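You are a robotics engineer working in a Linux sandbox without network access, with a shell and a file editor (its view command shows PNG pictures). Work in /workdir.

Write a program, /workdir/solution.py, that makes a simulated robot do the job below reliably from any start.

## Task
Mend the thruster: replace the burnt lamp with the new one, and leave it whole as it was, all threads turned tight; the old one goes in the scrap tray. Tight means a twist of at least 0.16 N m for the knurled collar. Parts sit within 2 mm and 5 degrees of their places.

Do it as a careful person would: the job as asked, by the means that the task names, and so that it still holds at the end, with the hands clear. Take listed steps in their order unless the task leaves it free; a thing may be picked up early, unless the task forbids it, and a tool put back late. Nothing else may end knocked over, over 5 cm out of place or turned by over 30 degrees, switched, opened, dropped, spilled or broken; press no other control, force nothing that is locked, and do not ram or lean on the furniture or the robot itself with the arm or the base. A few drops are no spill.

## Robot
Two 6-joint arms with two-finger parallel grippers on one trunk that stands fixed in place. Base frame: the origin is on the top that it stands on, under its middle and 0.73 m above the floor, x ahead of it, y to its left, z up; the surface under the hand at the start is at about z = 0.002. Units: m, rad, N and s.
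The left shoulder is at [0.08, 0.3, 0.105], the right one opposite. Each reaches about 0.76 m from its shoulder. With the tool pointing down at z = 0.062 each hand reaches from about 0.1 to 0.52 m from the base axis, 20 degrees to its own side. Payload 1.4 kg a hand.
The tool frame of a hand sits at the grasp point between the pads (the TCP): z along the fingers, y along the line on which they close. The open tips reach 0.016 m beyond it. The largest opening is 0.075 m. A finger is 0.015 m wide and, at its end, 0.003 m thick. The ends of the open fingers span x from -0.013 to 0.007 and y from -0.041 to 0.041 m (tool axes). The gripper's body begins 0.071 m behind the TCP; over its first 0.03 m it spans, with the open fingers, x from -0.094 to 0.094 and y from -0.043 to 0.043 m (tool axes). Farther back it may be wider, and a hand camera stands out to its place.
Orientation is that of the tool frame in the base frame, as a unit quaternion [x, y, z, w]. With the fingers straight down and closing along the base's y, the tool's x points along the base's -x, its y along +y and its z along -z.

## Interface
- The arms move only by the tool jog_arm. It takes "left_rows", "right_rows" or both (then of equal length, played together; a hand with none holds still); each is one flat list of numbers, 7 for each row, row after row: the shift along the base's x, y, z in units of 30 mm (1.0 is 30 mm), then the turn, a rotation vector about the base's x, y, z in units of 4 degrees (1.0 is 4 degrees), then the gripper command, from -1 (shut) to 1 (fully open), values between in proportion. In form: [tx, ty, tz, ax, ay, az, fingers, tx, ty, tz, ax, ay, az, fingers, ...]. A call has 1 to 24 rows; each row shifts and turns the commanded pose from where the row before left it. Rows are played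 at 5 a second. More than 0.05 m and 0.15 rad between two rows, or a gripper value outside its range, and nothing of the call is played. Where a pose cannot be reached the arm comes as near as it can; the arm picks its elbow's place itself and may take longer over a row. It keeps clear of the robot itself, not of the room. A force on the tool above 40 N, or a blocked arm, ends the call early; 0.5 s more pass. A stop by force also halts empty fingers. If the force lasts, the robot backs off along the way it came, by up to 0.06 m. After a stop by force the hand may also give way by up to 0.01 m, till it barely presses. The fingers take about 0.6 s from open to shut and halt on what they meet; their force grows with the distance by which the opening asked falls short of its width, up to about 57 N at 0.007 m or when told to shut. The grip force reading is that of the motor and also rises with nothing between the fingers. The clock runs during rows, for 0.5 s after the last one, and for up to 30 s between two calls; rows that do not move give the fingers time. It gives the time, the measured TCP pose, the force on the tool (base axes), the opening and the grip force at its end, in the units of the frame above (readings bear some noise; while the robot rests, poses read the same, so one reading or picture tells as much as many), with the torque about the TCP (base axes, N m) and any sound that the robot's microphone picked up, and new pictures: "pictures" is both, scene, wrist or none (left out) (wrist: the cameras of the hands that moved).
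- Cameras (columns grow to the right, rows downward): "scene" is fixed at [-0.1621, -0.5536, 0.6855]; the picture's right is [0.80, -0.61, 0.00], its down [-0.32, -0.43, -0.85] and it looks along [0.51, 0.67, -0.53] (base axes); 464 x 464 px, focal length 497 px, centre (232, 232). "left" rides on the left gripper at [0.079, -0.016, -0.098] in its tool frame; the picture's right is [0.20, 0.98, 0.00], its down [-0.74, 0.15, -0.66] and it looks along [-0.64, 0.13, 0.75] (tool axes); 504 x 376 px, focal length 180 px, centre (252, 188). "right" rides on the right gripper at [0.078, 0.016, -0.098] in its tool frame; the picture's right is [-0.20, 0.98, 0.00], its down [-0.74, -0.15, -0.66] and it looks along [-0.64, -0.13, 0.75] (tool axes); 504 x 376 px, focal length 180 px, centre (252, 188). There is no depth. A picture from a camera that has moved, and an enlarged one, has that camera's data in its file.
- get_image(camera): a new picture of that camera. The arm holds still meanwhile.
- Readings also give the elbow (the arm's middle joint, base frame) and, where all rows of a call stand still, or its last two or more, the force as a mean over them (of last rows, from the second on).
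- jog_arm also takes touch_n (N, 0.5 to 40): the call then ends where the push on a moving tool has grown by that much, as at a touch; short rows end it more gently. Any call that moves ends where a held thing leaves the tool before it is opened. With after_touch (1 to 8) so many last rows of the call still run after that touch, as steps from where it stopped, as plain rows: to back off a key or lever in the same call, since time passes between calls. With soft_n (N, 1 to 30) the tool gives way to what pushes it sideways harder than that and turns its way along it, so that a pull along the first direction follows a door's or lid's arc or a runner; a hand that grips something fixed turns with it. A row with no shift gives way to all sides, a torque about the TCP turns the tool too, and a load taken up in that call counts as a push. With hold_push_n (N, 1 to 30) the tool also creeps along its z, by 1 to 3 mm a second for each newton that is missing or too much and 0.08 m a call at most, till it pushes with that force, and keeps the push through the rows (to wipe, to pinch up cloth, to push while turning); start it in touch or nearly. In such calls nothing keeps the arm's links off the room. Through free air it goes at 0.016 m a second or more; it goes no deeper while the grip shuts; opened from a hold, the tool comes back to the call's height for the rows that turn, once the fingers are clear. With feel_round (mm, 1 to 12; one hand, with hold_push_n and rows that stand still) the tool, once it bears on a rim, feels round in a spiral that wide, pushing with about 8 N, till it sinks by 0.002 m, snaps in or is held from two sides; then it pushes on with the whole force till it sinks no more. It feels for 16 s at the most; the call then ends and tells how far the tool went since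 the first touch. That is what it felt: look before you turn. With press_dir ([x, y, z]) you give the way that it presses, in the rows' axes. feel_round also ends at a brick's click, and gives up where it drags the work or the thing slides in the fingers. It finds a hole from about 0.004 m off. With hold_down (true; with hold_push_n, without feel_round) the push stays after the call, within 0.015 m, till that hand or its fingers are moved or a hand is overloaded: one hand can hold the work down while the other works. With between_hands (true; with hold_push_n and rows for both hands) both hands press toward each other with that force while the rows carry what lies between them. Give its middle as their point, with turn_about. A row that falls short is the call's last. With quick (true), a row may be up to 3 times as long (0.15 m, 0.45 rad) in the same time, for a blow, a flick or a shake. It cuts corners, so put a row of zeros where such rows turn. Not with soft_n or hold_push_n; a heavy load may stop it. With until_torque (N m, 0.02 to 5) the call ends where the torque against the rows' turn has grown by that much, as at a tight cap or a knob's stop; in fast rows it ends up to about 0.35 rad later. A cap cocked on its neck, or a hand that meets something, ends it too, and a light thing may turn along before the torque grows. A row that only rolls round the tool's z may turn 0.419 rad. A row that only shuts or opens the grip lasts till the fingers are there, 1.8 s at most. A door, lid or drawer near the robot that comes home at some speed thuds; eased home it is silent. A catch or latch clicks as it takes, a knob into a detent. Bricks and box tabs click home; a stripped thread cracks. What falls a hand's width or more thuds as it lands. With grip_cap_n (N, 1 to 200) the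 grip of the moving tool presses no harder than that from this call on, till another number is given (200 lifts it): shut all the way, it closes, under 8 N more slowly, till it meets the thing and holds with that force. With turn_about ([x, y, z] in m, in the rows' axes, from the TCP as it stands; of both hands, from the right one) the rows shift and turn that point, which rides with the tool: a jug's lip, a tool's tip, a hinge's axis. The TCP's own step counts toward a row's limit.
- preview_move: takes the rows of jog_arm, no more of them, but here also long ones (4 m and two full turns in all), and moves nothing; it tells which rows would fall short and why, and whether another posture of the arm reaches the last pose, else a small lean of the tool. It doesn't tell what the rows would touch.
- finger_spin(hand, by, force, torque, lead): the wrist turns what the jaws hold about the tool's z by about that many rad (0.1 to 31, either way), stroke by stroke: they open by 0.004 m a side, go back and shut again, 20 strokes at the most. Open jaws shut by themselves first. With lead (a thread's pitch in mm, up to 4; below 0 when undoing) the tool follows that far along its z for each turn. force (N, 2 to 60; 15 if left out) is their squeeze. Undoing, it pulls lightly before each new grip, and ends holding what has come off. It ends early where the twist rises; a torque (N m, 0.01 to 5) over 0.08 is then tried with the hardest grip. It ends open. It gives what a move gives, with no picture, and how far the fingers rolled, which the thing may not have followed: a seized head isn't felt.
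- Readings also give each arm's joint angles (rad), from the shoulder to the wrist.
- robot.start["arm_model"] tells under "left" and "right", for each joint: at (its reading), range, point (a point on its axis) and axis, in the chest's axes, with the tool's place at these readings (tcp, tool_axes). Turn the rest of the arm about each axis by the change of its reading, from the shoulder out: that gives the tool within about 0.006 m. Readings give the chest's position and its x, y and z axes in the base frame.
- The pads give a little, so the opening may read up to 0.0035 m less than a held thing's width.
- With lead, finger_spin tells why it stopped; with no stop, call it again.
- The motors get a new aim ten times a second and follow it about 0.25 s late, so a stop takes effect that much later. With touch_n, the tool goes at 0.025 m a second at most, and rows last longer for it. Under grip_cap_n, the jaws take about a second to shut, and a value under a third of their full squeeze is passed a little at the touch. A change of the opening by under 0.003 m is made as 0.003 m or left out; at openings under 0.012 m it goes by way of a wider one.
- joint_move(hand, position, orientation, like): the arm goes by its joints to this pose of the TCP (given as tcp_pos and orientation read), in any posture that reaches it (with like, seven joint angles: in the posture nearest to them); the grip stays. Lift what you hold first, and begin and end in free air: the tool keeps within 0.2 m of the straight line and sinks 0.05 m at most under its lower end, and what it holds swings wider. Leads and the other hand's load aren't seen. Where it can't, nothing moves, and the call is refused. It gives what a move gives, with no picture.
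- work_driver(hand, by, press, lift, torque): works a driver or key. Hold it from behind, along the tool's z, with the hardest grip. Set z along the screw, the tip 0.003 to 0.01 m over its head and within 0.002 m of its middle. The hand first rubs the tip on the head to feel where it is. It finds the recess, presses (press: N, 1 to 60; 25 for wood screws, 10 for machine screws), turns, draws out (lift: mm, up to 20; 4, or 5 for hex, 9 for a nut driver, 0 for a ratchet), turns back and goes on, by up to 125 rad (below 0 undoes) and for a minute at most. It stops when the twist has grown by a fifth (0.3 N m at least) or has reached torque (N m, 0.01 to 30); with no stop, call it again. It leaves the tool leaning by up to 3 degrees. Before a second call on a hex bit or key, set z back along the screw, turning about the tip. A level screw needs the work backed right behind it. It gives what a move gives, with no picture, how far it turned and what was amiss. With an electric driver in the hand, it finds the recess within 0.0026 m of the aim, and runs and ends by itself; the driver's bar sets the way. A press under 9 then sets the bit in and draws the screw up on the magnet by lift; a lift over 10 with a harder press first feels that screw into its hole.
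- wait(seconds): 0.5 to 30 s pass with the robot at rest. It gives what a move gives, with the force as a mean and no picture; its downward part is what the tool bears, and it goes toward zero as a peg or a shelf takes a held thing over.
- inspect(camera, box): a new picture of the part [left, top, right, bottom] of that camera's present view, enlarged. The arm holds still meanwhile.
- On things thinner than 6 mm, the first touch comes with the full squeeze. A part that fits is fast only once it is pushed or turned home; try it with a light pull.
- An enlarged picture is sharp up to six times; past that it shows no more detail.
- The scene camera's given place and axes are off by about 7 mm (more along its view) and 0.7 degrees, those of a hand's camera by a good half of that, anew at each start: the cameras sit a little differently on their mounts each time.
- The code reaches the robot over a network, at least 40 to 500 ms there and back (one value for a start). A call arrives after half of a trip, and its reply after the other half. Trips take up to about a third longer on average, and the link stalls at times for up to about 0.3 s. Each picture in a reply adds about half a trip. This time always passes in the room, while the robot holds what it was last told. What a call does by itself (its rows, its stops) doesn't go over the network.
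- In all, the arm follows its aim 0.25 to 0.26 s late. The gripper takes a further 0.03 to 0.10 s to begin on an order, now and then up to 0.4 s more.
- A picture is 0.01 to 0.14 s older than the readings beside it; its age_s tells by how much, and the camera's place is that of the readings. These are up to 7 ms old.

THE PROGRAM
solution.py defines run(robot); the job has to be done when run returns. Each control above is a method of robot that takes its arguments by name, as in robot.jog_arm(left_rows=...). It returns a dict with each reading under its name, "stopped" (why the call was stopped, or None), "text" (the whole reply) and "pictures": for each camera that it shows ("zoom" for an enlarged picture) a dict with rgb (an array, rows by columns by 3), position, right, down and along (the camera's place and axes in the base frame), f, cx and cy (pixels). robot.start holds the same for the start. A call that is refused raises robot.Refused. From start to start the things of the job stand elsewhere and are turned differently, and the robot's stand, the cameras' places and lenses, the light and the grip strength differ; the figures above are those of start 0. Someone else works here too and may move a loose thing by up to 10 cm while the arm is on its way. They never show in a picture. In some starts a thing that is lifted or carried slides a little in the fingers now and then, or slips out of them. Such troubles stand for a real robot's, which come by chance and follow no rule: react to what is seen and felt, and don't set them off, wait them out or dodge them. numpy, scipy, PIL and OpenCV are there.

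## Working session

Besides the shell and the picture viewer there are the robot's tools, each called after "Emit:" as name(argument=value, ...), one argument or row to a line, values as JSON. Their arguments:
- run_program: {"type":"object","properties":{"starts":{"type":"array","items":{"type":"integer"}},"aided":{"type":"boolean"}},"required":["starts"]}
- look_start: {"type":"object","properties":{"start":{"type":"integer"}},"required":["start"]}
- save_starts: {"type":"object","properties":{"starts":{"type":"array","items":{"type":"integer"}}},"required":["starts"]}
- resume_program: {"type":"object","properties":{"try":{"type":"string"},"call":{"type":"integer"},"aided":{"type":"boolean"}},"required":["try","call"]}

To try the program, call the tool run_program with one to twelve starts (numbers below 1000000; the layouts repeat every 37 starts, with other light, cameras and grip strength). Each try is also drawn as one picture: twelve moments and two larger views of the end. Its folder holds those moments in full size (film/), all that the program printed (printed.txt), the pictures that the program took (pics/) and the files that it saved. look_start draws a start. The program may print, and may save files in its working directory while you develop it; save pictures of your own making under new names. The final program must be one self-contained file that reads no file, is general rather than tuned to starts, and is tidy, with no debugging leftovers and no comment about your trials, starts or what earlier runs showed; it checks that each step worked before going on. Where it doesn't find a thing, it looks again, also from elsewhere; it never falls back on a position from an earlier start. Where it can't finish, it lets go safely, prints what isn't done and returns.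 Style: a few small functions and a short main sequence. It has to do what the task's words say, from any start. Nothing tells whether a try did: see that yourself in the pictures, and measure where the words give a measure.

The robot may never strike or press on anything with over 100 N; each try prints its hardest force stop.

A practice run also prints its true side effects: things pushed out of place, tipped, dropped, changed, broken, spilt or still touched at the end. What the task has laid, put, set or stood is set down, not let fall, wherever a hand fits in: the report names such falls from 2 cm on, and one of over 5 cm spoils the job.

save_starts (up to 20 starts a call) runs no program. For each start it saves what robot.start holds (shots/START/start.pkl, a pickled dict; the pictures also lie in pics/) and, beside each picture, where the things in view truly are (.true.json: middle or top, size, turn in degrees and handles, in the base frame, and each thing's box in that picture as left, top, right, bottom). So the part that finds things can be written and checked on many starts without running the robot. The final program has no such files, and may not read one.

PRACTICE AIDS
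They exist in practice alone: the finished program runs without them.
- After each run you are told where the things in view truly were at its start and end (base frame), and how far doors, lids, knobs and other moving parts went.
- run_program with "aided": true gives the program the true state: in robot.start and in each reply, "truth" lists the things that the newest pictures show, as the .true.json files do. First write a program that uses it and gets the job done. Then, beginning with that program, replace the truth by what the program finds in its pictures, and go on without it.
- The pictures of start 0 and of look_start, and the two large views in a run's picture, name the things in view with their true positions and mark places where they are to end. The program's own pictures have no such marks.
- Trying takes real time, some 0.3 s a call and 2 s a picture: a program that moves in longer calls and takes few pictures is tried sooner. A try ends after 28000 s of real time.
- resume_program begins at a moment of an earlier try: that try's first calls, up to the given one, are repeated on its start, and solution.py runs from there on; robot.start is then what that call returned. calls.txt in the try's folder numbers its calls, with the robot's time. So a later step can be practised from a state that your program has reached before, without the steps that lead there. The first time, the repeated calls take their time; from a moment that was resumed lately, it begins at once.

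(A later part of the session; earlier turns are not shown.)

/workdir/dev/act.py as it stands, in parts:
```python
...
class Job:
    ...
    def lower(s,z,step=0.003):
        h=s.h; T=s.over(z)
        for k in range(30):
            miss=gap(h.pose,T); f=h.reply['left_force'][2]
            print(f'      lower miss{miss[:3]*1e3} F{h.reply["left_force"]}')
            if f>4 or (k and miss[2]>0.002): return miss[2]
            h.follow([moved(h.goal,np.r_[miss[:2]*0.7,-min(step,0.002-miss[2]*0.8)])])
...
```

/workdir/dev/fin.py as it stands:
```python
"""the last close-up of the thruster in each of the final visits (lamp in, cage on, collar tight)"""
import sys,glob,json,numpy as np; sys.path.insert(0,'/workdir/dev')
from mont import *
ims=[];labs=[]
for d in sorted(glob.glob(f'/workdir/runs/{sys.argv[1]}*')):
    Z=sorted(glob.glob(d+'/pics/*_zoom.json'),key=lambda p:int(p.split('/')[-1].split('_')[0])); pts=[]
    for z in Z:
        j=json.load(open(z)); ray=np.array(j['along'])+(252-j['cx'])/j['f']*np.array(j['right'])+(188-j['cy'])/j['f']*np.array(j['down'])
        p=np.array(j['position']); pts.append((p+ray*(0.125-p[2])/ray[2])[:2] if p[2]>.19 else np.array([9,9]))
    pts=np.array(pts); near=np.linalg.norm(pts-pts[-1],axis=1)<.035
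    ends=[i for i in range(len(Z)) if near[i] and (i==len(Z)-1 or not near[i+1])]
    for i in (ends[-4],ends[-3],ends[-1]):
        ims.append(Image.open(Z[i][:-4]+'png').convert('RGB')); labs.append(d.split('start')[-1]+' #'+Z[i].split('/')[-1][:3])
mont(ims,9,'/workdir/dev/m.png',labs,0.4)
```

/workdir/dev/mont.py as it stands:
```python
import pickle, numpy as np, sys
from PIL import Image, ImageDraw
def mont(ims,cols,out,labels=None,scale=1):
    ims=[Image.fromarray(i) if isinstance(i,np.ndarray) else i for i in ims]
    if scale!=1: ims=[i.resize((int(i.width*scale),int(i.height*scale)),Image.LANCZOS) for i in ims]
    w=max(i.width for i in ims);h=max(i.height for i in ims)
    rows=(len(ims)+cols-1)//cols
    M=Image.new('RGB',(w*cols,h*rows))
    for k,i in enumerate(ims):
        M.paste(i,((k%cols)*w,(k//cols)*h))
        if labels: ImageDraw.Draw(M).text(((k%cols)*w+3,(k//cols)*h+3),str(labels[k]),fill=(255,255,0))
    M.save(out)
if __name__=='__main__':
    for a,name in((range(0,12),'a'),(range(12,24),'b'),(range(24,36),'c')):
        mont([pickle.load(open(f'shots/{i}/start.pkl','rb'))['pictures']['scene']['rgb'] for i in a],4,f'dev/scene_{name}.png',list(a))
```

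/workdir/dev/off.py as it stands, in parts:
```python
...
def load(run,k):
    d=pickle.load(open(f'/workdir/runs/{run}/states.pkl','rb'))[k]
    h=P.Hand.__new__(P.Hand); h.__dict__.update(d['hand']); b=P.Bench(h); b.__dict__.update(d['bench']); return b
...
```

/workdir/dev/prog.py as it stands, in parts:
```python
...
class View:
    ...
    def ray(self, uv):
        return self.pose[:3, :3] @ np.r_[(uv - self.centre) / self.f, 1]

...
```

```bash
cd /workdir; sed -n 830,1240p solution.py
```

```text
        self.tray = next((tray for tray in map(tray_in, self.lookouts()) if tray is not None), None)
        if self.tray is None:
            raise Trouble("the scrap tray is nowhere to be seen")

    def free_spots(self):
        """Places on the bare mat with room for a part and the hand, the best and nearest to the thruster first."""
        bare = cv2.morphologyEx(self.bare.astype(np.uint8), cv2.MORPH_CLOSE, np.ones((4, 4)))
        for name in set(self.at) - {self.held}:
            bare[apart(PLAN, self.place(name)) < 0.035] = 0
        bare[self.off_tray(PLAN) < 0.008] = 0
        clear = cv2.distanceTransform(bare, cv2.DIST_L2, 5)[::5, ::5] * 0.002
        spots = PLAN[::5, ::5] + UP * MAT_Z
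        usable = (clear > 0.04) & (abs(apart(spots, self.hand.shoulder) - 0.33) < 0.11)
        if not usable.any():
            raise Trouble("the mat has no room for a part")
        merits = [min(free, 0.055) + min(self.room(self.hand.stance(spot + UP * 0.005)), 0.04) / 2
                  - 0.05 * apart(spot, self.place("neck")) for spot, free in zip(spots[usable], clear[usable])]
        return spots[usable][np.argsort(merits)[::-1]]


# ---------------------------------------------------------------- the job

def survey(bench):
    """Finds the camera's place on the hand, the thruster, the new lamp, the tray and the bare mat."""
    hand, sightings, eye = bench.hand, [], None
    hand.move(hand.stance(np.r_[hand.pose[:2, 3], 0.195], lean=np.radians(20)))
    for count, view in enumerate(bench.lookouts(), 1):
        if "neck" not in bench.at:
            bench.spot_thruster(view, "head")
        if "new lamp" not in bench.at:
            bench.spot(view, "new lamp")
        if bench.tray is None:
            bench.tray = tray_in(view)
        eye = hand.find_eye(sightings)
        if count > 5 and eye is not None and bench.tray is not None and {"neck", "new lamp"} <= set(bench.at):
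            hand.mount = frame(eye, CAMERA_AXES)
            hand.look()
            return
    raise Trouble("not all of them are to be seen")


def look_again(bench, name):
    """Searches for a part that is not where it was. If the thruster still stands there, but without it, it may have
    come away inside the part that covered it, so that one is moved."""
    if name not in bench.stack:
        return bench.search(name)
    before = bench.place("neck")
    bench.search_thruster()
    if name in COVERS and apart(before, bench.place("neck")) < 0.008:
        bench.lose(name)
        carry(bench, COVERS[name], park)


def close_in(bench, name, grasp):
    """Brings the open fingers round a part, looking at it on the way. The first look tells best how it lies."""
    hand, part = bench.hand, PARTS[name]
    grasp, clear = moved(grasp, -bench.place(name)), part.height + 0.008 - part.grip
    over = lambda rise: moved(grasp, bench.place(name) + UP * rise)
    hand.travel(over(max(0.04, clear + 0.015)))
    hand.grip(2 * part.radius + 0.018)
    for rise, reach in ((clear, 0.014), (0.004, 0.006), (0, 0.005)):
        before = bench.at[name]
        hand.look()
        if not bench.measure(name, reach, loose=name == "collar" or name not in bench.stack):
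            hand.move(moved(hand.pose, UP * 0.02))
            look_again(bench, name)
            raise Missed("it has moved")
        if before[:3, 2] @ bench.at[name][:3, 2] < 0.96:
            if rise == clear:
                raise Missed("it lies otherwise than it seemed")
            bench.at[name] = before
        hand.move(over(rise), 0.01) if rise else hand.settle(over(0))


def shut_on(bench, name, force=20):
    hand, part = bench.hand, PARTS[name]
    span = part.height if abs(hand.pose[:3, 1] @ bench.at[name][:3, 2]) > 0.9 else 2 * part.radius
    hand.grip(0, force)
    if not 0.75 * span < hand.width < span + 0.004:
        hand.grip(hand.width + 0.013)
        bench.lose(name)
        raise Missed("the fingers haven't shut on it")
    bench.held, bench.hold, hand.held_width = name, np.linalg.inv(hand.pose) @ bench.at[name], hand.width


def let_go(bench):
    name, bench.held = bench.held, None
    bench.at[name] = bench.hand.pose @ bench.hold
    bench.hand.grip(bench.hand.width + 0.013)


def stroke_span(bench):
    """How far the hand can swing each way while it holds the collar."""
    hand, place = bench.hand, bench.seat("collar") + UP * (THREAD + 0.01)
    spans = np.radians([60, 50, 40, 30])
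    return next((a for a in spans if all(hand.can_reach(hand.stance(place, s)) for s in (-a, a))), spans[-1])


def regrip(bench, spin, force=20):
    """Lets go of the collar, swings back and grips it anew. Returns how far it stands above its seat."""
    hand = bench.hand
    let_go(bench)
    axes = hand.stance(bench.place("collar"), spin)[:3, :3] @ hand.pose[:3, :3].T
    hand.swing(bench.place("collar"), Rot.from_matrix(axes).as_rotvec()[2])
    hand.look()
    if not bench.measure("collar", 0.008, frame([*bench.place("neck")[:2], bench.place("collar")[2]]), loose=True):
        raise Trouble("the collar can't be made out on the neck")
    bench.move_thruster(bench.place("collar"))
    hand.settle(hand.stance(bench.place("collar") + UP * PARTS["collar"].grip, spin), 0.001)
    shut_on(bench, "collar", force)
    return bench.place("collar")[2] - bench.seat("collar")[2]


def unscrew(bench):
    """Turns the collar, stroke by stroke, till a light pull lifts it."""
    hand, span, force = bench.hand, stroke_span(bench), 20
    close_in(bench, "collar", hand.stance(bench.place("collar") + UP * PARTS["collar"].grip, -span))
    shut_on(bench, "collar", force)
    height = bench.place("collar")[2] - bench.seat("collar")[2]
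    for _ in range(30):
        near_end = height + 0.002 * span / np.pi > THREAD - 0.0001
        hand.swing(bench.place("collar"), 2 * span, 0.003, **{"until_torque": 0.25} if near_end else {})
        if near_end and hand.steer(moved(hand.pose, UP * 0.007), 0.002) < 0.002:
            hand.swing(bench.place("collar"), -span)
            return
        before, height = height, regrip(bench, -span, force)
        force = 20 if height > before + 0.0002 else 35
    raise Trouble("the collar doesn't come off")


def lift(bench):
    hand, name = bench.hand, bench.held
    goal = bench.carrying(bench.place(name)) if name in bench.stack else hand.pose
    if hand.steer(moved(goal, UP * 0.035 + 0.012 * bench.outward(name)), 0.005) > 0.01:
        raise Trouble(f"the {name} is stuck")
    bench.stack = [other for other in bench.stack if other != name]
    bench.see_held()


def hover(bench, place):
    """Carries the held part over a place on the bench. Returns what the camera sees there."""
    bench.hand.travel(bench.hand.stance(place + UP * 0.095, bench.best_spin(place)))
    return bench.hand.look()


def set_down(bench, place, spin, lean=None):
    """Lowers the held part onto a level top, upright unless the hand's lean is given."""
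    hand, name, part = bench.hand, bench.held, PARTS[bench.held]

    def over(rise):
        pose = bench.carrying(place, spin, lean)
        return moved(pose, resting(part, place, (pose @ bench.hold)[:3, :3])[:3, 3] - place + UP * rise)

    hand.travel(over(0.02))
    hand.look()
    bench.see_held()
    if hand.steer(over(-0.002), 0.005) > (0.009 if lean is None else 0.016):
        raise Trouble(f"something is in the way of the {name}")
    let_go(bench)
    hand.move(moved(hand.pose, UP * 0.05), 0.012)
    hand.look()
    axis = bench.at[name][:3, 2]
    rest = min(np.radians([0, *part.rests]), key=lambda angle: abs(angle - tilt(bench.at[name])))
    guess = resting(part, place, turn(UP * np.arctan2(axis[1], axis[0])) @ turn([0, rest, 0]))
    if not bench.measure(name, 0.012, guess, rest > 0, [bench.at[name], *toppled(part, place)]):
        bench.lose(name)


def bare_spot(bench, choose):
    """Carries the held part over the free spot that choose picks, having seen that it is still bare."""
    while True:
        place = choose(bench.free_spots())
        view, near = hover(bench, place), apart(PLAN, place) < 0.028
        if view.sample(view.mat(), PLAN + UP * MAT_Z)[near].mean() > 0.93:
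            return place
        bench.bare[near] = False


def park(bench):
    """Stands the held part on the bare mat."""
    place = bare_spot(bench, lambda spots: spots[0])
    set_down(bench, place, bench.best_spin(place))


def grasp_across(bench, name):
    """The grasp across a part, however it lies, from which the hand can turn it farthest toward upright.
    Where its flank is against something, it is taken by its ends."""
    hand, part, axis = bench.hand, PARTS[name], bench.at[name][:3, 2]
    middle = bench.place(name) + axis * min(part.profile[:, 1].max() / 2, 0.012)
    middle[2] = max(middle[2], level(part, bench.at[name]) + 0.012)
    grasps = [hand.stance(middle, spin, lean) @ frame([0.012 * max(-lean, 0), 0, 0.005])
              for spin in np.radians(range(-120, 121, 10)) for lean in LEANS[1:-1]]
    hinge = np.cross(UP, bench.outward(name))
    grasps += [frame(middle + UP * 0.01 * angle, turn(angle * hinge)) @ moved(grasp, -middle)
               for angle in (0.18, 0.36) for grasp in grasps if hinge.any()]
    ups = [hand.stance(middle, 0, lean)[2, :3] for lean in LEANS[1:-1]]
    room = lambda grasp: min(bench.ease(grasp), 0.008, bench.finger_room(name, grasp) + 0.004)
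    merit = lambda grasp: 200 * room(grasp) + max(ups @ grasp[:3, :3].T @ axis) + 0.01 * tilt(grasp)
    square = (grasp for grasp in grasps if not min(0.0025 / part.radius, 0.2) < abs(axis @ grasp[:3, 1]) < 0.98)
    for grasp in sorted(square, key=merit, reverse=True):
        if room(grasp) > -0.008 and not hand.meets_body(grasp):
            return grasp
    raise Trouble(f"the hand can't get at the {name}")


def relocate(bench, name):
    """Takes a part that lies awkwardly to a free spot, and lays it down as near upright as the hand's lean allows."""
    hand, part = bench.hand, PARTS[name]
    close_in(bench, name, grasp_across(bench, name))
    shut_on(bench, name)
    lift(bench)

    def laying(place, spin, lean):
        axes = (hand.stance(place, spin, lean) @ bench.hold)[:3, :3]
        return bench.carrying(resting(part, place, axes)[:3, 3], spin, lean)

    def shortfall(lean):
        pose = laying(PLAN[0, 0] + UP * MAT_Z, 0, lean)
        rests, too_low = np.radians([0, *part.rests]), apply(pose, HULL)[:, 2].min() < 0.01
        return min(rests + 2 * abs(rests - tilt(pose @ bench.hold))) + 9 * too_low

    def merit(berth):
        place, spin = berth
        next_grasp = hand.stance(place + UP * 0.01, spin, -np.clip(lean, -0.69, 0.69))
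        return 10 * min(bench.ease(laying(place, spin, lean)), 0.01) + min(bench.ease(next_grasp), 0.01)

    def best_berth(spots):
        return max(((place, spin) for place in spots for spin in np.radians(range(-100, 101, 20))), key=merit)

    lean = min(LEANS, key=shortfall)
    for _ in range(3):
        place, spin = best_berth([bare_spot(bench, lambda spots: best_berth(spots[::len(spots) // 40 + 1])[0])])
        if bench.ease(laying(place, spin, lean)) > -0.008:
            return set_down(bench, place, spin, lean)
    raise Trouble(f"there is no room to right the {name}")


def pick_up(bench, name):
    if name not in bench.at:
        bench.search(name)
    place, slant = bench.place(name), tilt(bench.at[name])
    grasp = bench.hand.stance(place + UP * PARTS[name].grip, bench.best_spin(place))
    by_plate = bench.by_plate(name, place) and (slant > 0.2 or bench.ease(grasp) < 0)
    by_tray = bench.finger_room(name, grasp) < 0
    if name not in bench.stack and (slant > 0.5 or by_plate or by_tray or bench.hand.meets_body(grasp)):
        relocate(bench, name)
        raise Missed("it lay awkwardly")
    if name == "collar" and name in bench.stack:
        unscrew(bench)
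    else:
        close_in(bench, name, grasp)
        shut_on(bench, name)
    lift(bench)


def hover_over_tray(bench):
    for _ in range(4):
        tray = tray_in(hover(bench, bench.tray[:3, 3]))
        if tray is None:
            bench.search_tray()
            continue
        shift, bench.tray = apart(tray[:3, 3], bench.tray[:3, 3]), tray
        if shift < 0.015:
            return
    raise Trouble("the scrap tray can't be reached")


def scrap(bench):
    """Stands the held part in the tray and checks that it is there."""
    name = bench.held
    hover_over_tray(bench)
    set_down(bench, bench.tray[:3, 3], bench.best_spin(bench.tray[:3, 3]))
    if name not in bench.at:
        bench.search(name)
    if bench.off_tray(bench.place(name)) > -0.005:
        raise Missed("it is not in the tray")


def see_thruster(bench):
    """Measures the neck, or the dome where that hides it."""
    name = "dome" if "dome" in bench.stack else "neck"
    if not bench.measure(name, 0.012):
        bench.search_thruster()
        return False
    if name == "neck" or apart(bench.place(name), bench.place("neck")) > 0.002:
        bench.move_thruster(bench.place(name))
    return True


def lower_onto_neck(bench, rest):
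    """Lowers the held part along the neck's axis till its foot rests so far over the neck's top.
    Where it catches, the next try aims a little to one side; where that doesn't help, it is put by for a new grip."""
    hand, name = bench.hand, bench.held
    clear, near = APPROACH[name]
    for tries in range(6):
        aside = 0.00015 * tries * np.array([np.cos(2.4 * tries), np.sin(2.4 * tries), 0])
        over = lambda height: bench.carrying(bench.place("neck") + aside + UP * height)
        hand.travel(over(clear))
        hand.look()
        if not bench.see_held():
            break
        if see_thruster(bench):
            hand.settle(over(clear), 0.0012)
            hand.steer(over(near + 0.002), 0.003)
            hand.settle(over(near), 0.0005, watch=True)
            if hand.steer(over(rest - 0.002), 0.003, patience=5) < 0.004:
                return
            hand.steer(over(clear), 0.006)
    park(bench)
    raise Missed("it needs a better grip")


def mount(bench):
    """Seats the held part on the thruster and checks that it is centred."""
    hand, name = bench.hand, bench.held
    lower_onto_neck(bench, PARTS[name].seat)
    let_go(bench)
    hand.move(moved(hand.pose, UP * 0.045), 0.01)
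    hand.look()
    if not bench.measure(name, guess=frame(bench.seat(name))) or apart(bench.place(name), bench.place("neck")) > 0.002:
        bench.lose(name)
        raise Missed("it is not on its seat")
    bench.stack.append(name)


def nip_up(bench, span, idle, twists):
    """Turns the collar in small steps, noting the twists. Returns whether it has come firmly to its stop."""
    for _ in range(int(2 * span / 0.07)):
        bench.hand.swing(bench.place("collar"), -0.07)
        twists.append(bench.hand.torque - idle)
        if np.sum(np.array(twists) > 0.33) > 1 or np.sum(np.array(twists) > 0.2) > 6:
            return True
    return False


def screw_on(bench):
    """Sets the held collar on the thread and turns it tight."""
    hand, span, height = bench.hand, stroke_span(bench), THREAD
    lower_onto_neck(bench, PARTS["collar"].seat + THREAD)
    bench.stack.append("collar")
    bench.at["collar"] = hand.pose @ bench.hold
    hand.swing(bench.place("collar"), -span, until_torque=0.25)
    idle, twists = [hand.torque], []
    for _ in range(30):
        height = regrip(bench, span, 20 if height > 0.002 else 35)
        if height > 0.0011:
            hand.swing(bench.place("collar"), -2 * span, -0.002, until_torque=0.25)
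            idle.append(hand.torque)
        elif nip_up(bench, span, np.median(idle), twists):
            let_go(bench)
            hand.move(moved(hand.pose, UP * 0.06), 0.01)
            return
    raise Trouble("the collar doesn't turn tight")


def carry(bench, name, deliver):
    """Picks a part up and delivers it; begins again where it has moved, slipped or come to sit askew."""
    for _ in range(20):
        try:
            pick_up(bench, name)
            return deliver(bench)
        except Missed as miss:
            print(f"Once more for the {name}: {miss}.")
            if bench.held:
                bench.held = None
                bench.lose(name)
    raise Trouble(f"the {name} keeps getting away")


def withdraw(bench):
    """Sets down what the hand still carries and takes it clear of the work."""
    hand = bench.hand
    if bench.held and bench.held not in bench.stack:
        park(bench)
    hand.grip(hand.width + 0.013)
    hand.move(moved(hand.pose, UP * 0.03), 0.012)
    hand.move(hand.overhead(hand.pose), 0.012)


def attempt(bench, what, step, *arguments):
    try:
        step(bench, *arguments)
    except (Trouble, Missed, bench.hand.robot.Refused) as trouble:
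        print(f"Can't {what}: {trouble}.")
        return False
    return True


STEPS = [
    ("find the thruster, the new lamp and the scrap tray", survey),
    ("take the collar off", carry, "collar", park),
    ("take the dome off", carry, "dome", park),
    ("take the cage off", carry, "cage", park),
    ("put the burnt lamp in the scrap tray", carry, "burnt lamp", scrap),
    ("put the new lamp in", carry, "new lamp", mount),
    ("put the cage back", carry, "cage", mount),
    ("put the dome back", carry, "dome", mount),
    ("screw the collar tight", carry, "collar", screw_on),
]


def run(robot):
    bench = Bench(Hand(robot))
    for number, step in enumerate(STEPS):
        if not attempt(bench, *step):
            print("Not done:", "; ".join(left[0] for left in STEPS[number:]))
            break
    attempt(bench, "take the hand clear", withdraw)
```

```bash
cd /workdir; python3 dev/fin.py 064; ls runs | tail -14; tail -30 runs/064_start324/calls.txt | cut -c1-260; cat runs/064_start324/printed.txt
```

```text
063_start18
063_start5
064_start293
064_start295
064_start297
064_start299
064_start301
064_start303
064_start305
064_start308
064_start313
064_start314
064_start320
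064_start324
838 1100.0 s jog_arm
839 1101.7 s jog_arm
840 1105.8 s jog_arm
841 1106.0 s get_image
842 1106.7 s inspect
843 1108.5 s jog_arm
844 1110.6 s jog_arm
845 1111.5 s jog_arm
846 1112.6 s jog_arm
847 1113.5 s jog_arm
848 1114.4 s jog_arm
849 1115.3 s jog_arm
850 1116.2 s jog_arm
851 1117.4 s jog_arm
852 1118.4 s jog_arm
853 1119.3 s jog_arm
854 1120.2 s jog_arm
855 1121.2 s jog_arm
856 1122.1 s jog_arm
857 1123.1 s jog_arm
858 1124.0 s jog_arm
859 1124.9 s jog_arm
860 1125.8 s jog_arm
861 1126.8 s jog_arm
862 1127.7 s jog_arm
863 1129.4 s jog_arm
864 1131.7 s jog_arm
865 1133.4 s jog_arm
866 1135.0 s jog_arm
867 1136.1 s jog_arm
Once more for the collar: it needs a better grip.
Once more for the collar: it has moved.
Once more for the collar: it needs a better grip.
```

View /workdir/dev/m.png

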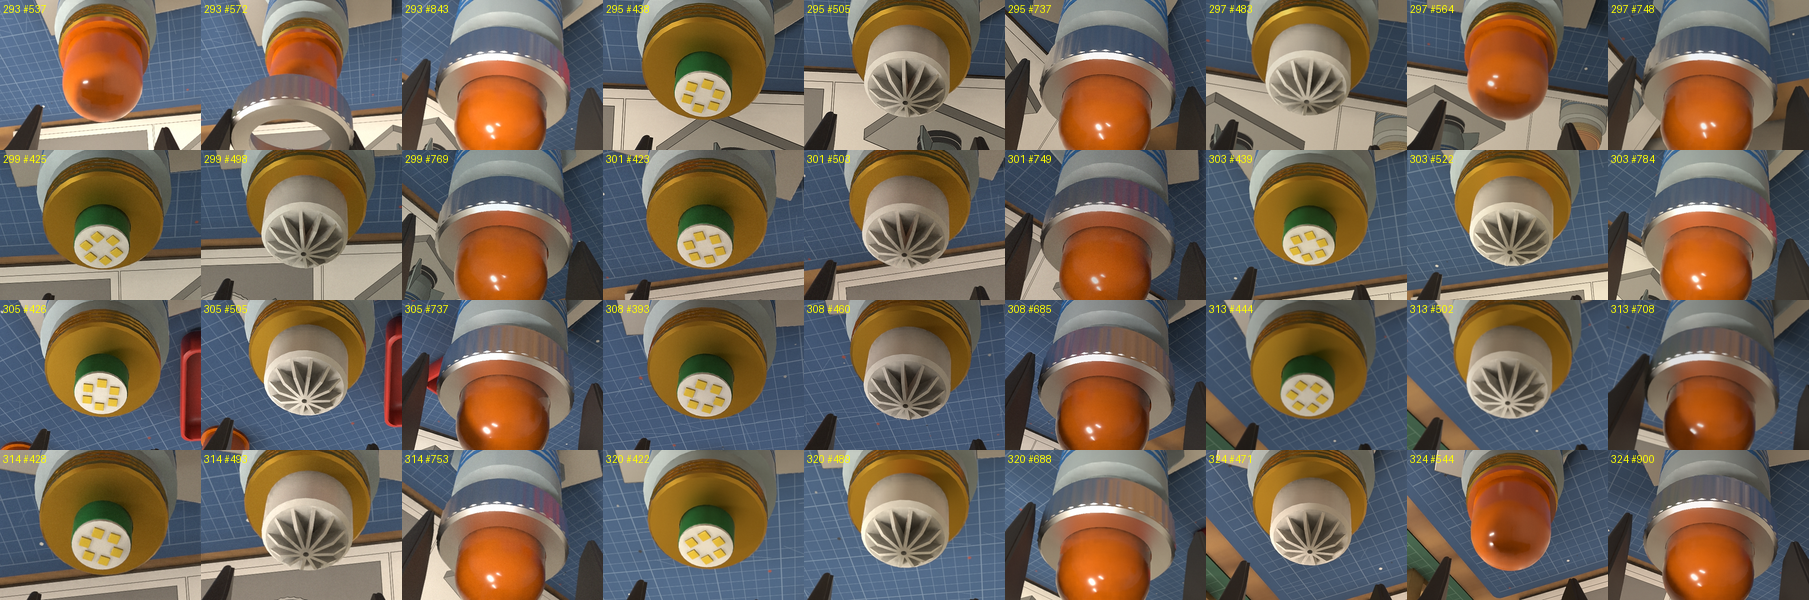

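```bash
cd /workdir; ls runs/064_start324 runs/064_start324/film; for d in runs/064_*; do echo $d; tail -1 $d/calls.txt; cat $d/printed.txt; done; cat dev/stub.py | head -40
```

```text
runs/064_start324:
calls.txt
film
film.png
pics
printed.txt
solution.py

runs/064_start324/film:
00_0s.png
01_36s.png
02_88s.png
03_132s.png
04_190s.png
05_266s.png
06_408s.png
07_560s.png
08_696s.png
09_825s.png
10_1016s.png
11_1136s.png
runs/064_start293
807 1269.0 s jog_arm
Once more for the collar: it needs a better grip.
Once more for the collar: it has moved.
Once more for the collar: it slipped out of the fingers.
runs/064_start295
708 878.8 s jog_arm
runs/064_start297
720 957.5 s jog_arm
runs/064_start299
750 844.0 s jog_arm
runs/064_start301
718 975.5 s jog_arm
runs/064_start303
757 903.2 s jog_arm
Once more for the collar: it slipped out of the fingers.
runs/064_start305
712 933.8 s jog_arm
runs/064_start308
660 765.0 s jog_arm
runs/064_start313
680 840.0 s jog_arm
Once more for the new lamp: it has moved.
runs/064_start314
727 838.8 s jog_arm
Once more for the new lamp: it has moved.
runs/064_start320
663 856.3 s jog_arm
Once more for the new lamp: it has moved.
runs/064_start324
867 1136.1 s jog_arm
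Once more for the collar: it needs a better grip.
Once more for the collar: it has moved.
Once more for the collar: it needs a better grip.
import sys; sys.path.insert(0,'/workdir/dev')
import wrap
def run(robot): wrap.run(robot)
```

```bash
cd /workdir; cat > dev/fin2.py <<'E'
import sys,glob,json,numpy as np; sys.path.insert(0,'/workdir/dev')
from mont import *
ims=[];labs=[]
for s in sys.argv[2:]:
    d=f'/workdir/runs/{sys.argv[1]}_start{s}'
    Z=sorted(glob.glob(d+'/pics/*_zoom.json'),key=lambda p:int(p.split('/')[-1].split('_')[0])); pts=[]
    for z in Z:
        j=json.load(open(z)); ray=np.array(j['along'])+(252-j['cx'])/j['f']*np.array(j['right'])+(188-j['cy'])/j['f']*np.array(j['down'])
        p=np.array(j['position']); pts.append((p+ray*(0.125-p[2])/ray[2])[:2] if p[2]>.19 else np.array([9,9]))
    pts=np.array(pts); near=np.linalg.norm(pts-pts[-1],axis=1)<.035
    ends=[i for i in range(len(Z)) if near[i] and (i==len(Z)-1 or not near[i+1])]
    for i in ends[-7:]:
        ims.append(Image.open(Z[i][:-4]+'png').convert('RGB')); labs.append(s+' #'+Z[i].split('/')[-1][:3])
mont(ims,7,'/workdir/dev/m.png',labs,0.45)
E
python3 dev/fin2.py 064 293 297 324
cat > solution.py <<'E'
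import numpy as np
from scipy.spatial.transform import Rotation as Rot
def show(tag, r):
    t = r.get("truth") or []
    if isinstance(t, dict): t = list(t.items())
    print(tag, "torque z %.3f" % r["left_ft_torque"][2], "width %.4f" % r["left_width"], "grip %.1f" % r["left_finger_force"],
          "yaw %.1f" % np.degrees(np.arctan2(*Rot.from_quat(r["left_orientation"]).as_matrix()[1::-1, 1])))
    for x in t:
        s = str(x)
        if "collar" in s or "thruster" in s.lower(): print("    ", s[:230])
def run(robot):
    r = robot.start
    show("start", r)
    for i in range(5):
        axes = Rot.from_quat(r["left_orientation"]).as_matrix()
        about = [float(v) for v in axes @ [0, 0, 0.016]]
        r = robot.jog_arm(left_rows=[0, 0, 0, 0, 0, -1.0, -1.0], turn_about=about, pictures="wrist")
        show(f"step {i}", r)
E
```

```text
(no output)
```

View /workdir/dev/m.png

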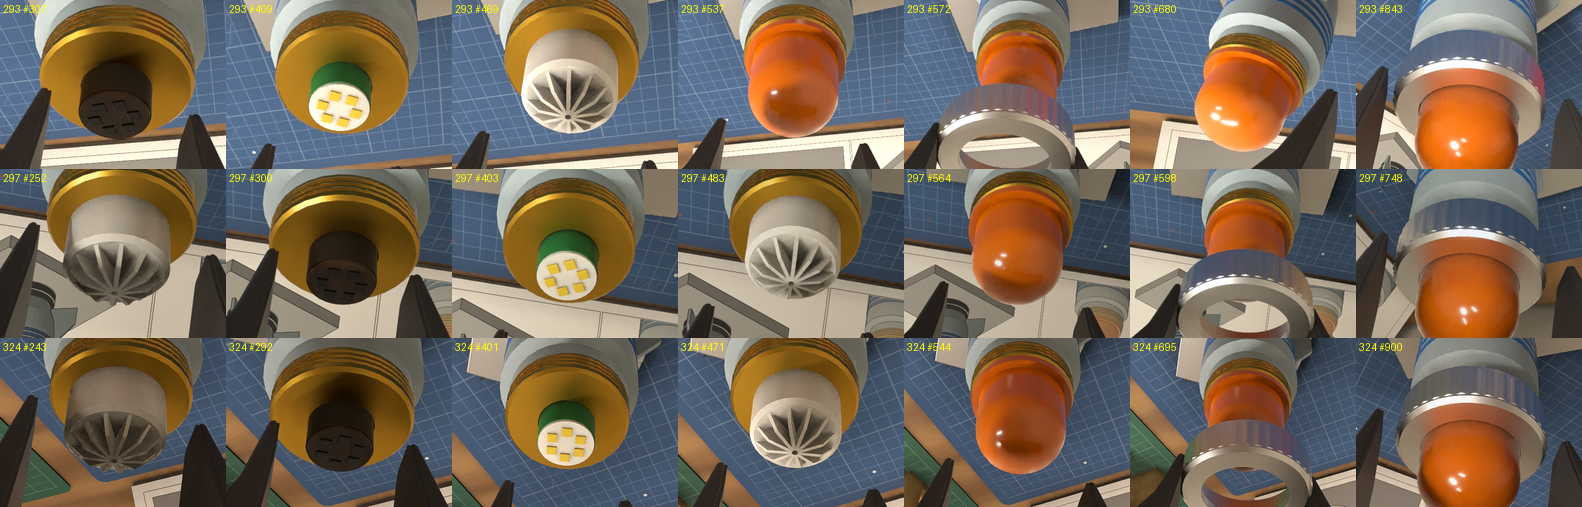

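Emit:
resume_program(
  try="064_start324",
  call=862,
  aided=true,
)

```text
start 324: the program ran to its end; ended at 1133 s after 5 calls; force stops 0; side effects: ep collar is still touched; picture: runs/065_start324/film.png
truly, at the start (base frame, m): thruster body middle [0.358, 0.058, 0.058], turned -44.0 degrees; lamp middle [0.246, 0.048, 0.012], turned 119.0 degrees; thruster dome middle [0.358, 0.058, 0.132], turned -44.0 degrees; knurled collar middle [0.358, 0.058, 0.114], turned -44.0 degrees; scrap top [0.3, 0.283, 0.006], turned -90.0 degrees; landing leg middle [0.441, -0.263, 0.044], turned 180.0 degrees; landing leg middle [0.441, -0.219, 0.044], turned -180.0 degrees; white fuel tank middle [0.34, -0.262, 0.024], turned -90.0 degrees; scrap tray middle [0.3, 0.283, 0.013], turned -90.0 degrees; orange fuel tank middle [0.34, -0.202, 0.024], turned -90.0 degrees; landing leg middle [0.441, -0.175, 0.044], turned -180.0 degrees; moon base middle [0.37, -0.412, 0.037], turned -90.0 degrees; orange fuel tank middle [0.27, -0.262, 0.024], turned -90.0 degrees; landing leg middle [0.441, -0.131, 0.044], turned -180.0 degrees; leaflet middle [0.644, 0.177, 0.133], turned -90.0 degrees; leaflet middle [0.644, -0.442, 0.133], turned -90.0 degrees
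truly, at the end (base frame, m): thruster body middle [0.358, 0.06, 0.058], turned -49.0 degrees; thruster dome middle [0.357, 0.06, 0.132], turned -58.0 degrees; knurled collar middle [0.358, 0.06, 0.114], turned -124.0 degrees; burnt lamp middle [0.304, 0.285, 0.016], turned -6.0 degrees; scrap top [0.3, 0.283, 0.006], turned -90.0 degrees; landing leg middle [0.441, -0.263, 0.044], turned 180.0 degrees; landing leg middle [0.441, -0.219, 0.044], turned -180.0 degrees; white fuel tank middle [0.34, -0.262, 0.024], turned -90.0 degrees; orange fuel tank middle [0.34, -0.202, 0.024], turned -90.0 degrees; landing leg middle [0.441, -0.175, 0.044], turned -180.0 degrees; moon base middle [0.37, -0.412, 0.037], turned -90.0 degrees; orange fuel tank middle [0.27, -0.262, 0.024], turned -90.0 degrees; landing leg middle [0.441, -0.131, 0.044], turned -180.0 degrees; white fuel tank middle [0.28, -0.137, 0.024], turned -90.0 degrees; scrap tray middle [0.3, 0.283, 0.013], turned -90.0 degrees; leaflet middle [0.644, -0.442, 0.133], turned -90.0 degrees
.370 width 0.0543 grip 32.4 yaw 39.8
     {'name': 'thruster body', 'centre': [0.358, 0.058, 0.058], 'size': [0.12, 0.09, 0.112], 'yaw': -44.0, 'tilt': 0, 'foot_top_z': [0.002, 0.114]}
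     {'name': 'thruster dome', 'centre': [0.358, 0.058, 0.132], 'size': [0.042, 0.042, 0.035], 'yaw': -53.0, 'tilt': 0, 'foot_top_z': [0.114, 0.149]}
     {'name': 'knurled collar', 'centre': [0.358, 0.058, 0.114], 'size': [0.055, 0.055, 0.016], 'yaw': -118.0, 'tilt': 0, 'foot_top_z': [0.106, 0.122]}
step 1 torque z 0.230 width 0.0541 grip 30.5 yaw 34.9
     {'name': 'thruster body', 'centre': [0.358, 0.058, 0.058], 'size': [0.12, 0.09, 0.112], 'yaw': -44.0, 'tilt': 0, 'foot_top_z': [0.002, 0.114]}
     {'name': 'thruster dome', 'centre': [0.358, 0.058, 0.132], 'size': [0.042, 0.042, 0.035], 'yaw': -53.0, 'tilt': 0, 'foot_top_z': [0.114, 0.149]}
     {'name': 'knurled collar', 'centre': [0.358, 0.058, 0.114], 'size': [0.055, 0.055, 0.016], 'yaw': -118.0, 'tilt': 0, 'foot_top_z': [0.106, 0.122]}
step 2 torque z 0.430 width 0.0536 grip 28.6 yaw 31.0
     {'name': 'thruster body', 'centre': [0.358, 0.058, 0.058], 'size': [0.12, 0.09, 0.112], 'yaw': -44.0, 'tilt': 0, 'foot_top_z': [0.002, 0.114]}
     {'name': 'thruster dome', 'centre': [0.358, 0.058, 0.132], 'size': [0.042, 0.042, 0.035], 'yaw': -53.0, 'tilt': 0, 'foot_top_z': [0.114, 0.149]}
     {'name': 'knurled collar', 'centre': [0.358, 0.058, 0.114], 'size': [0.055, 0.055, 0.016], 'yaw': -118.0, 'tilt': 0, 'foot_top_z': [0.106, 0.122]}
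step 3 torque z 0.500 width 0.0536 grip 28.4 yaw 28.3
     {'name': 'thruster body', 'centre': [0.358, 0.059, 0.058], 'size': [0.12, 0.09, 0.112], 'yaw': -46.0, 'tilt': 0, 'foot_top_z': [0.002, 0.114]}
     {'name': 'thruster dome', 'centre': [0.358, 0.058, 0.132], 'size': [0.042, 0.042, 0.035], 'yaw': -55.0, 'tilt': 0, 'foot_top_z': [0.114, 0.149]}
     {'name': 'knurled collar', 'centre': [0.358, 0.059, 0.114], 'size': [0.055, 0.055, 0.016], 'yaw': -120.0, 'tilt': 0, 'foot_top_z': [0.106, 0.122]}
step 4 torque z 0.530 width 0.0536 grip 27.6 yaw 23.9
     {'name': 'thruster body', 'centre': [0.358, 0.06, 0.058], 'size': [0.12, 0.09, 0.112], 'yaw': -49.0, 'tilt': 0, 'foot_top_z': [0.002, 0.114]}
     {'name': 'thruster dome', 'centre': [0.357, 0.06, 0.132], 'size': [0.042, 0.042, 0.035], 'yaw': -58.0, 'tilt': 0, 'foot_top_z': [0.114, 0.149]}
     {'name': 'knurled collar', 'centre': [0.358, 0.06, 0.114], 'size': [0.055, 0.055, 0.016], 'yaw': -124.0, 'tilt': 0, 'foot_top_z': [0.106, 0.122]}
```

```bash
cd /workdir; cp solution.py dev/probe_tight.py; cp dev/prog_064.py solution.py; md5sum solution.py
```

```text
e78fc36486585b264261b549caa4b139  solution.py
```

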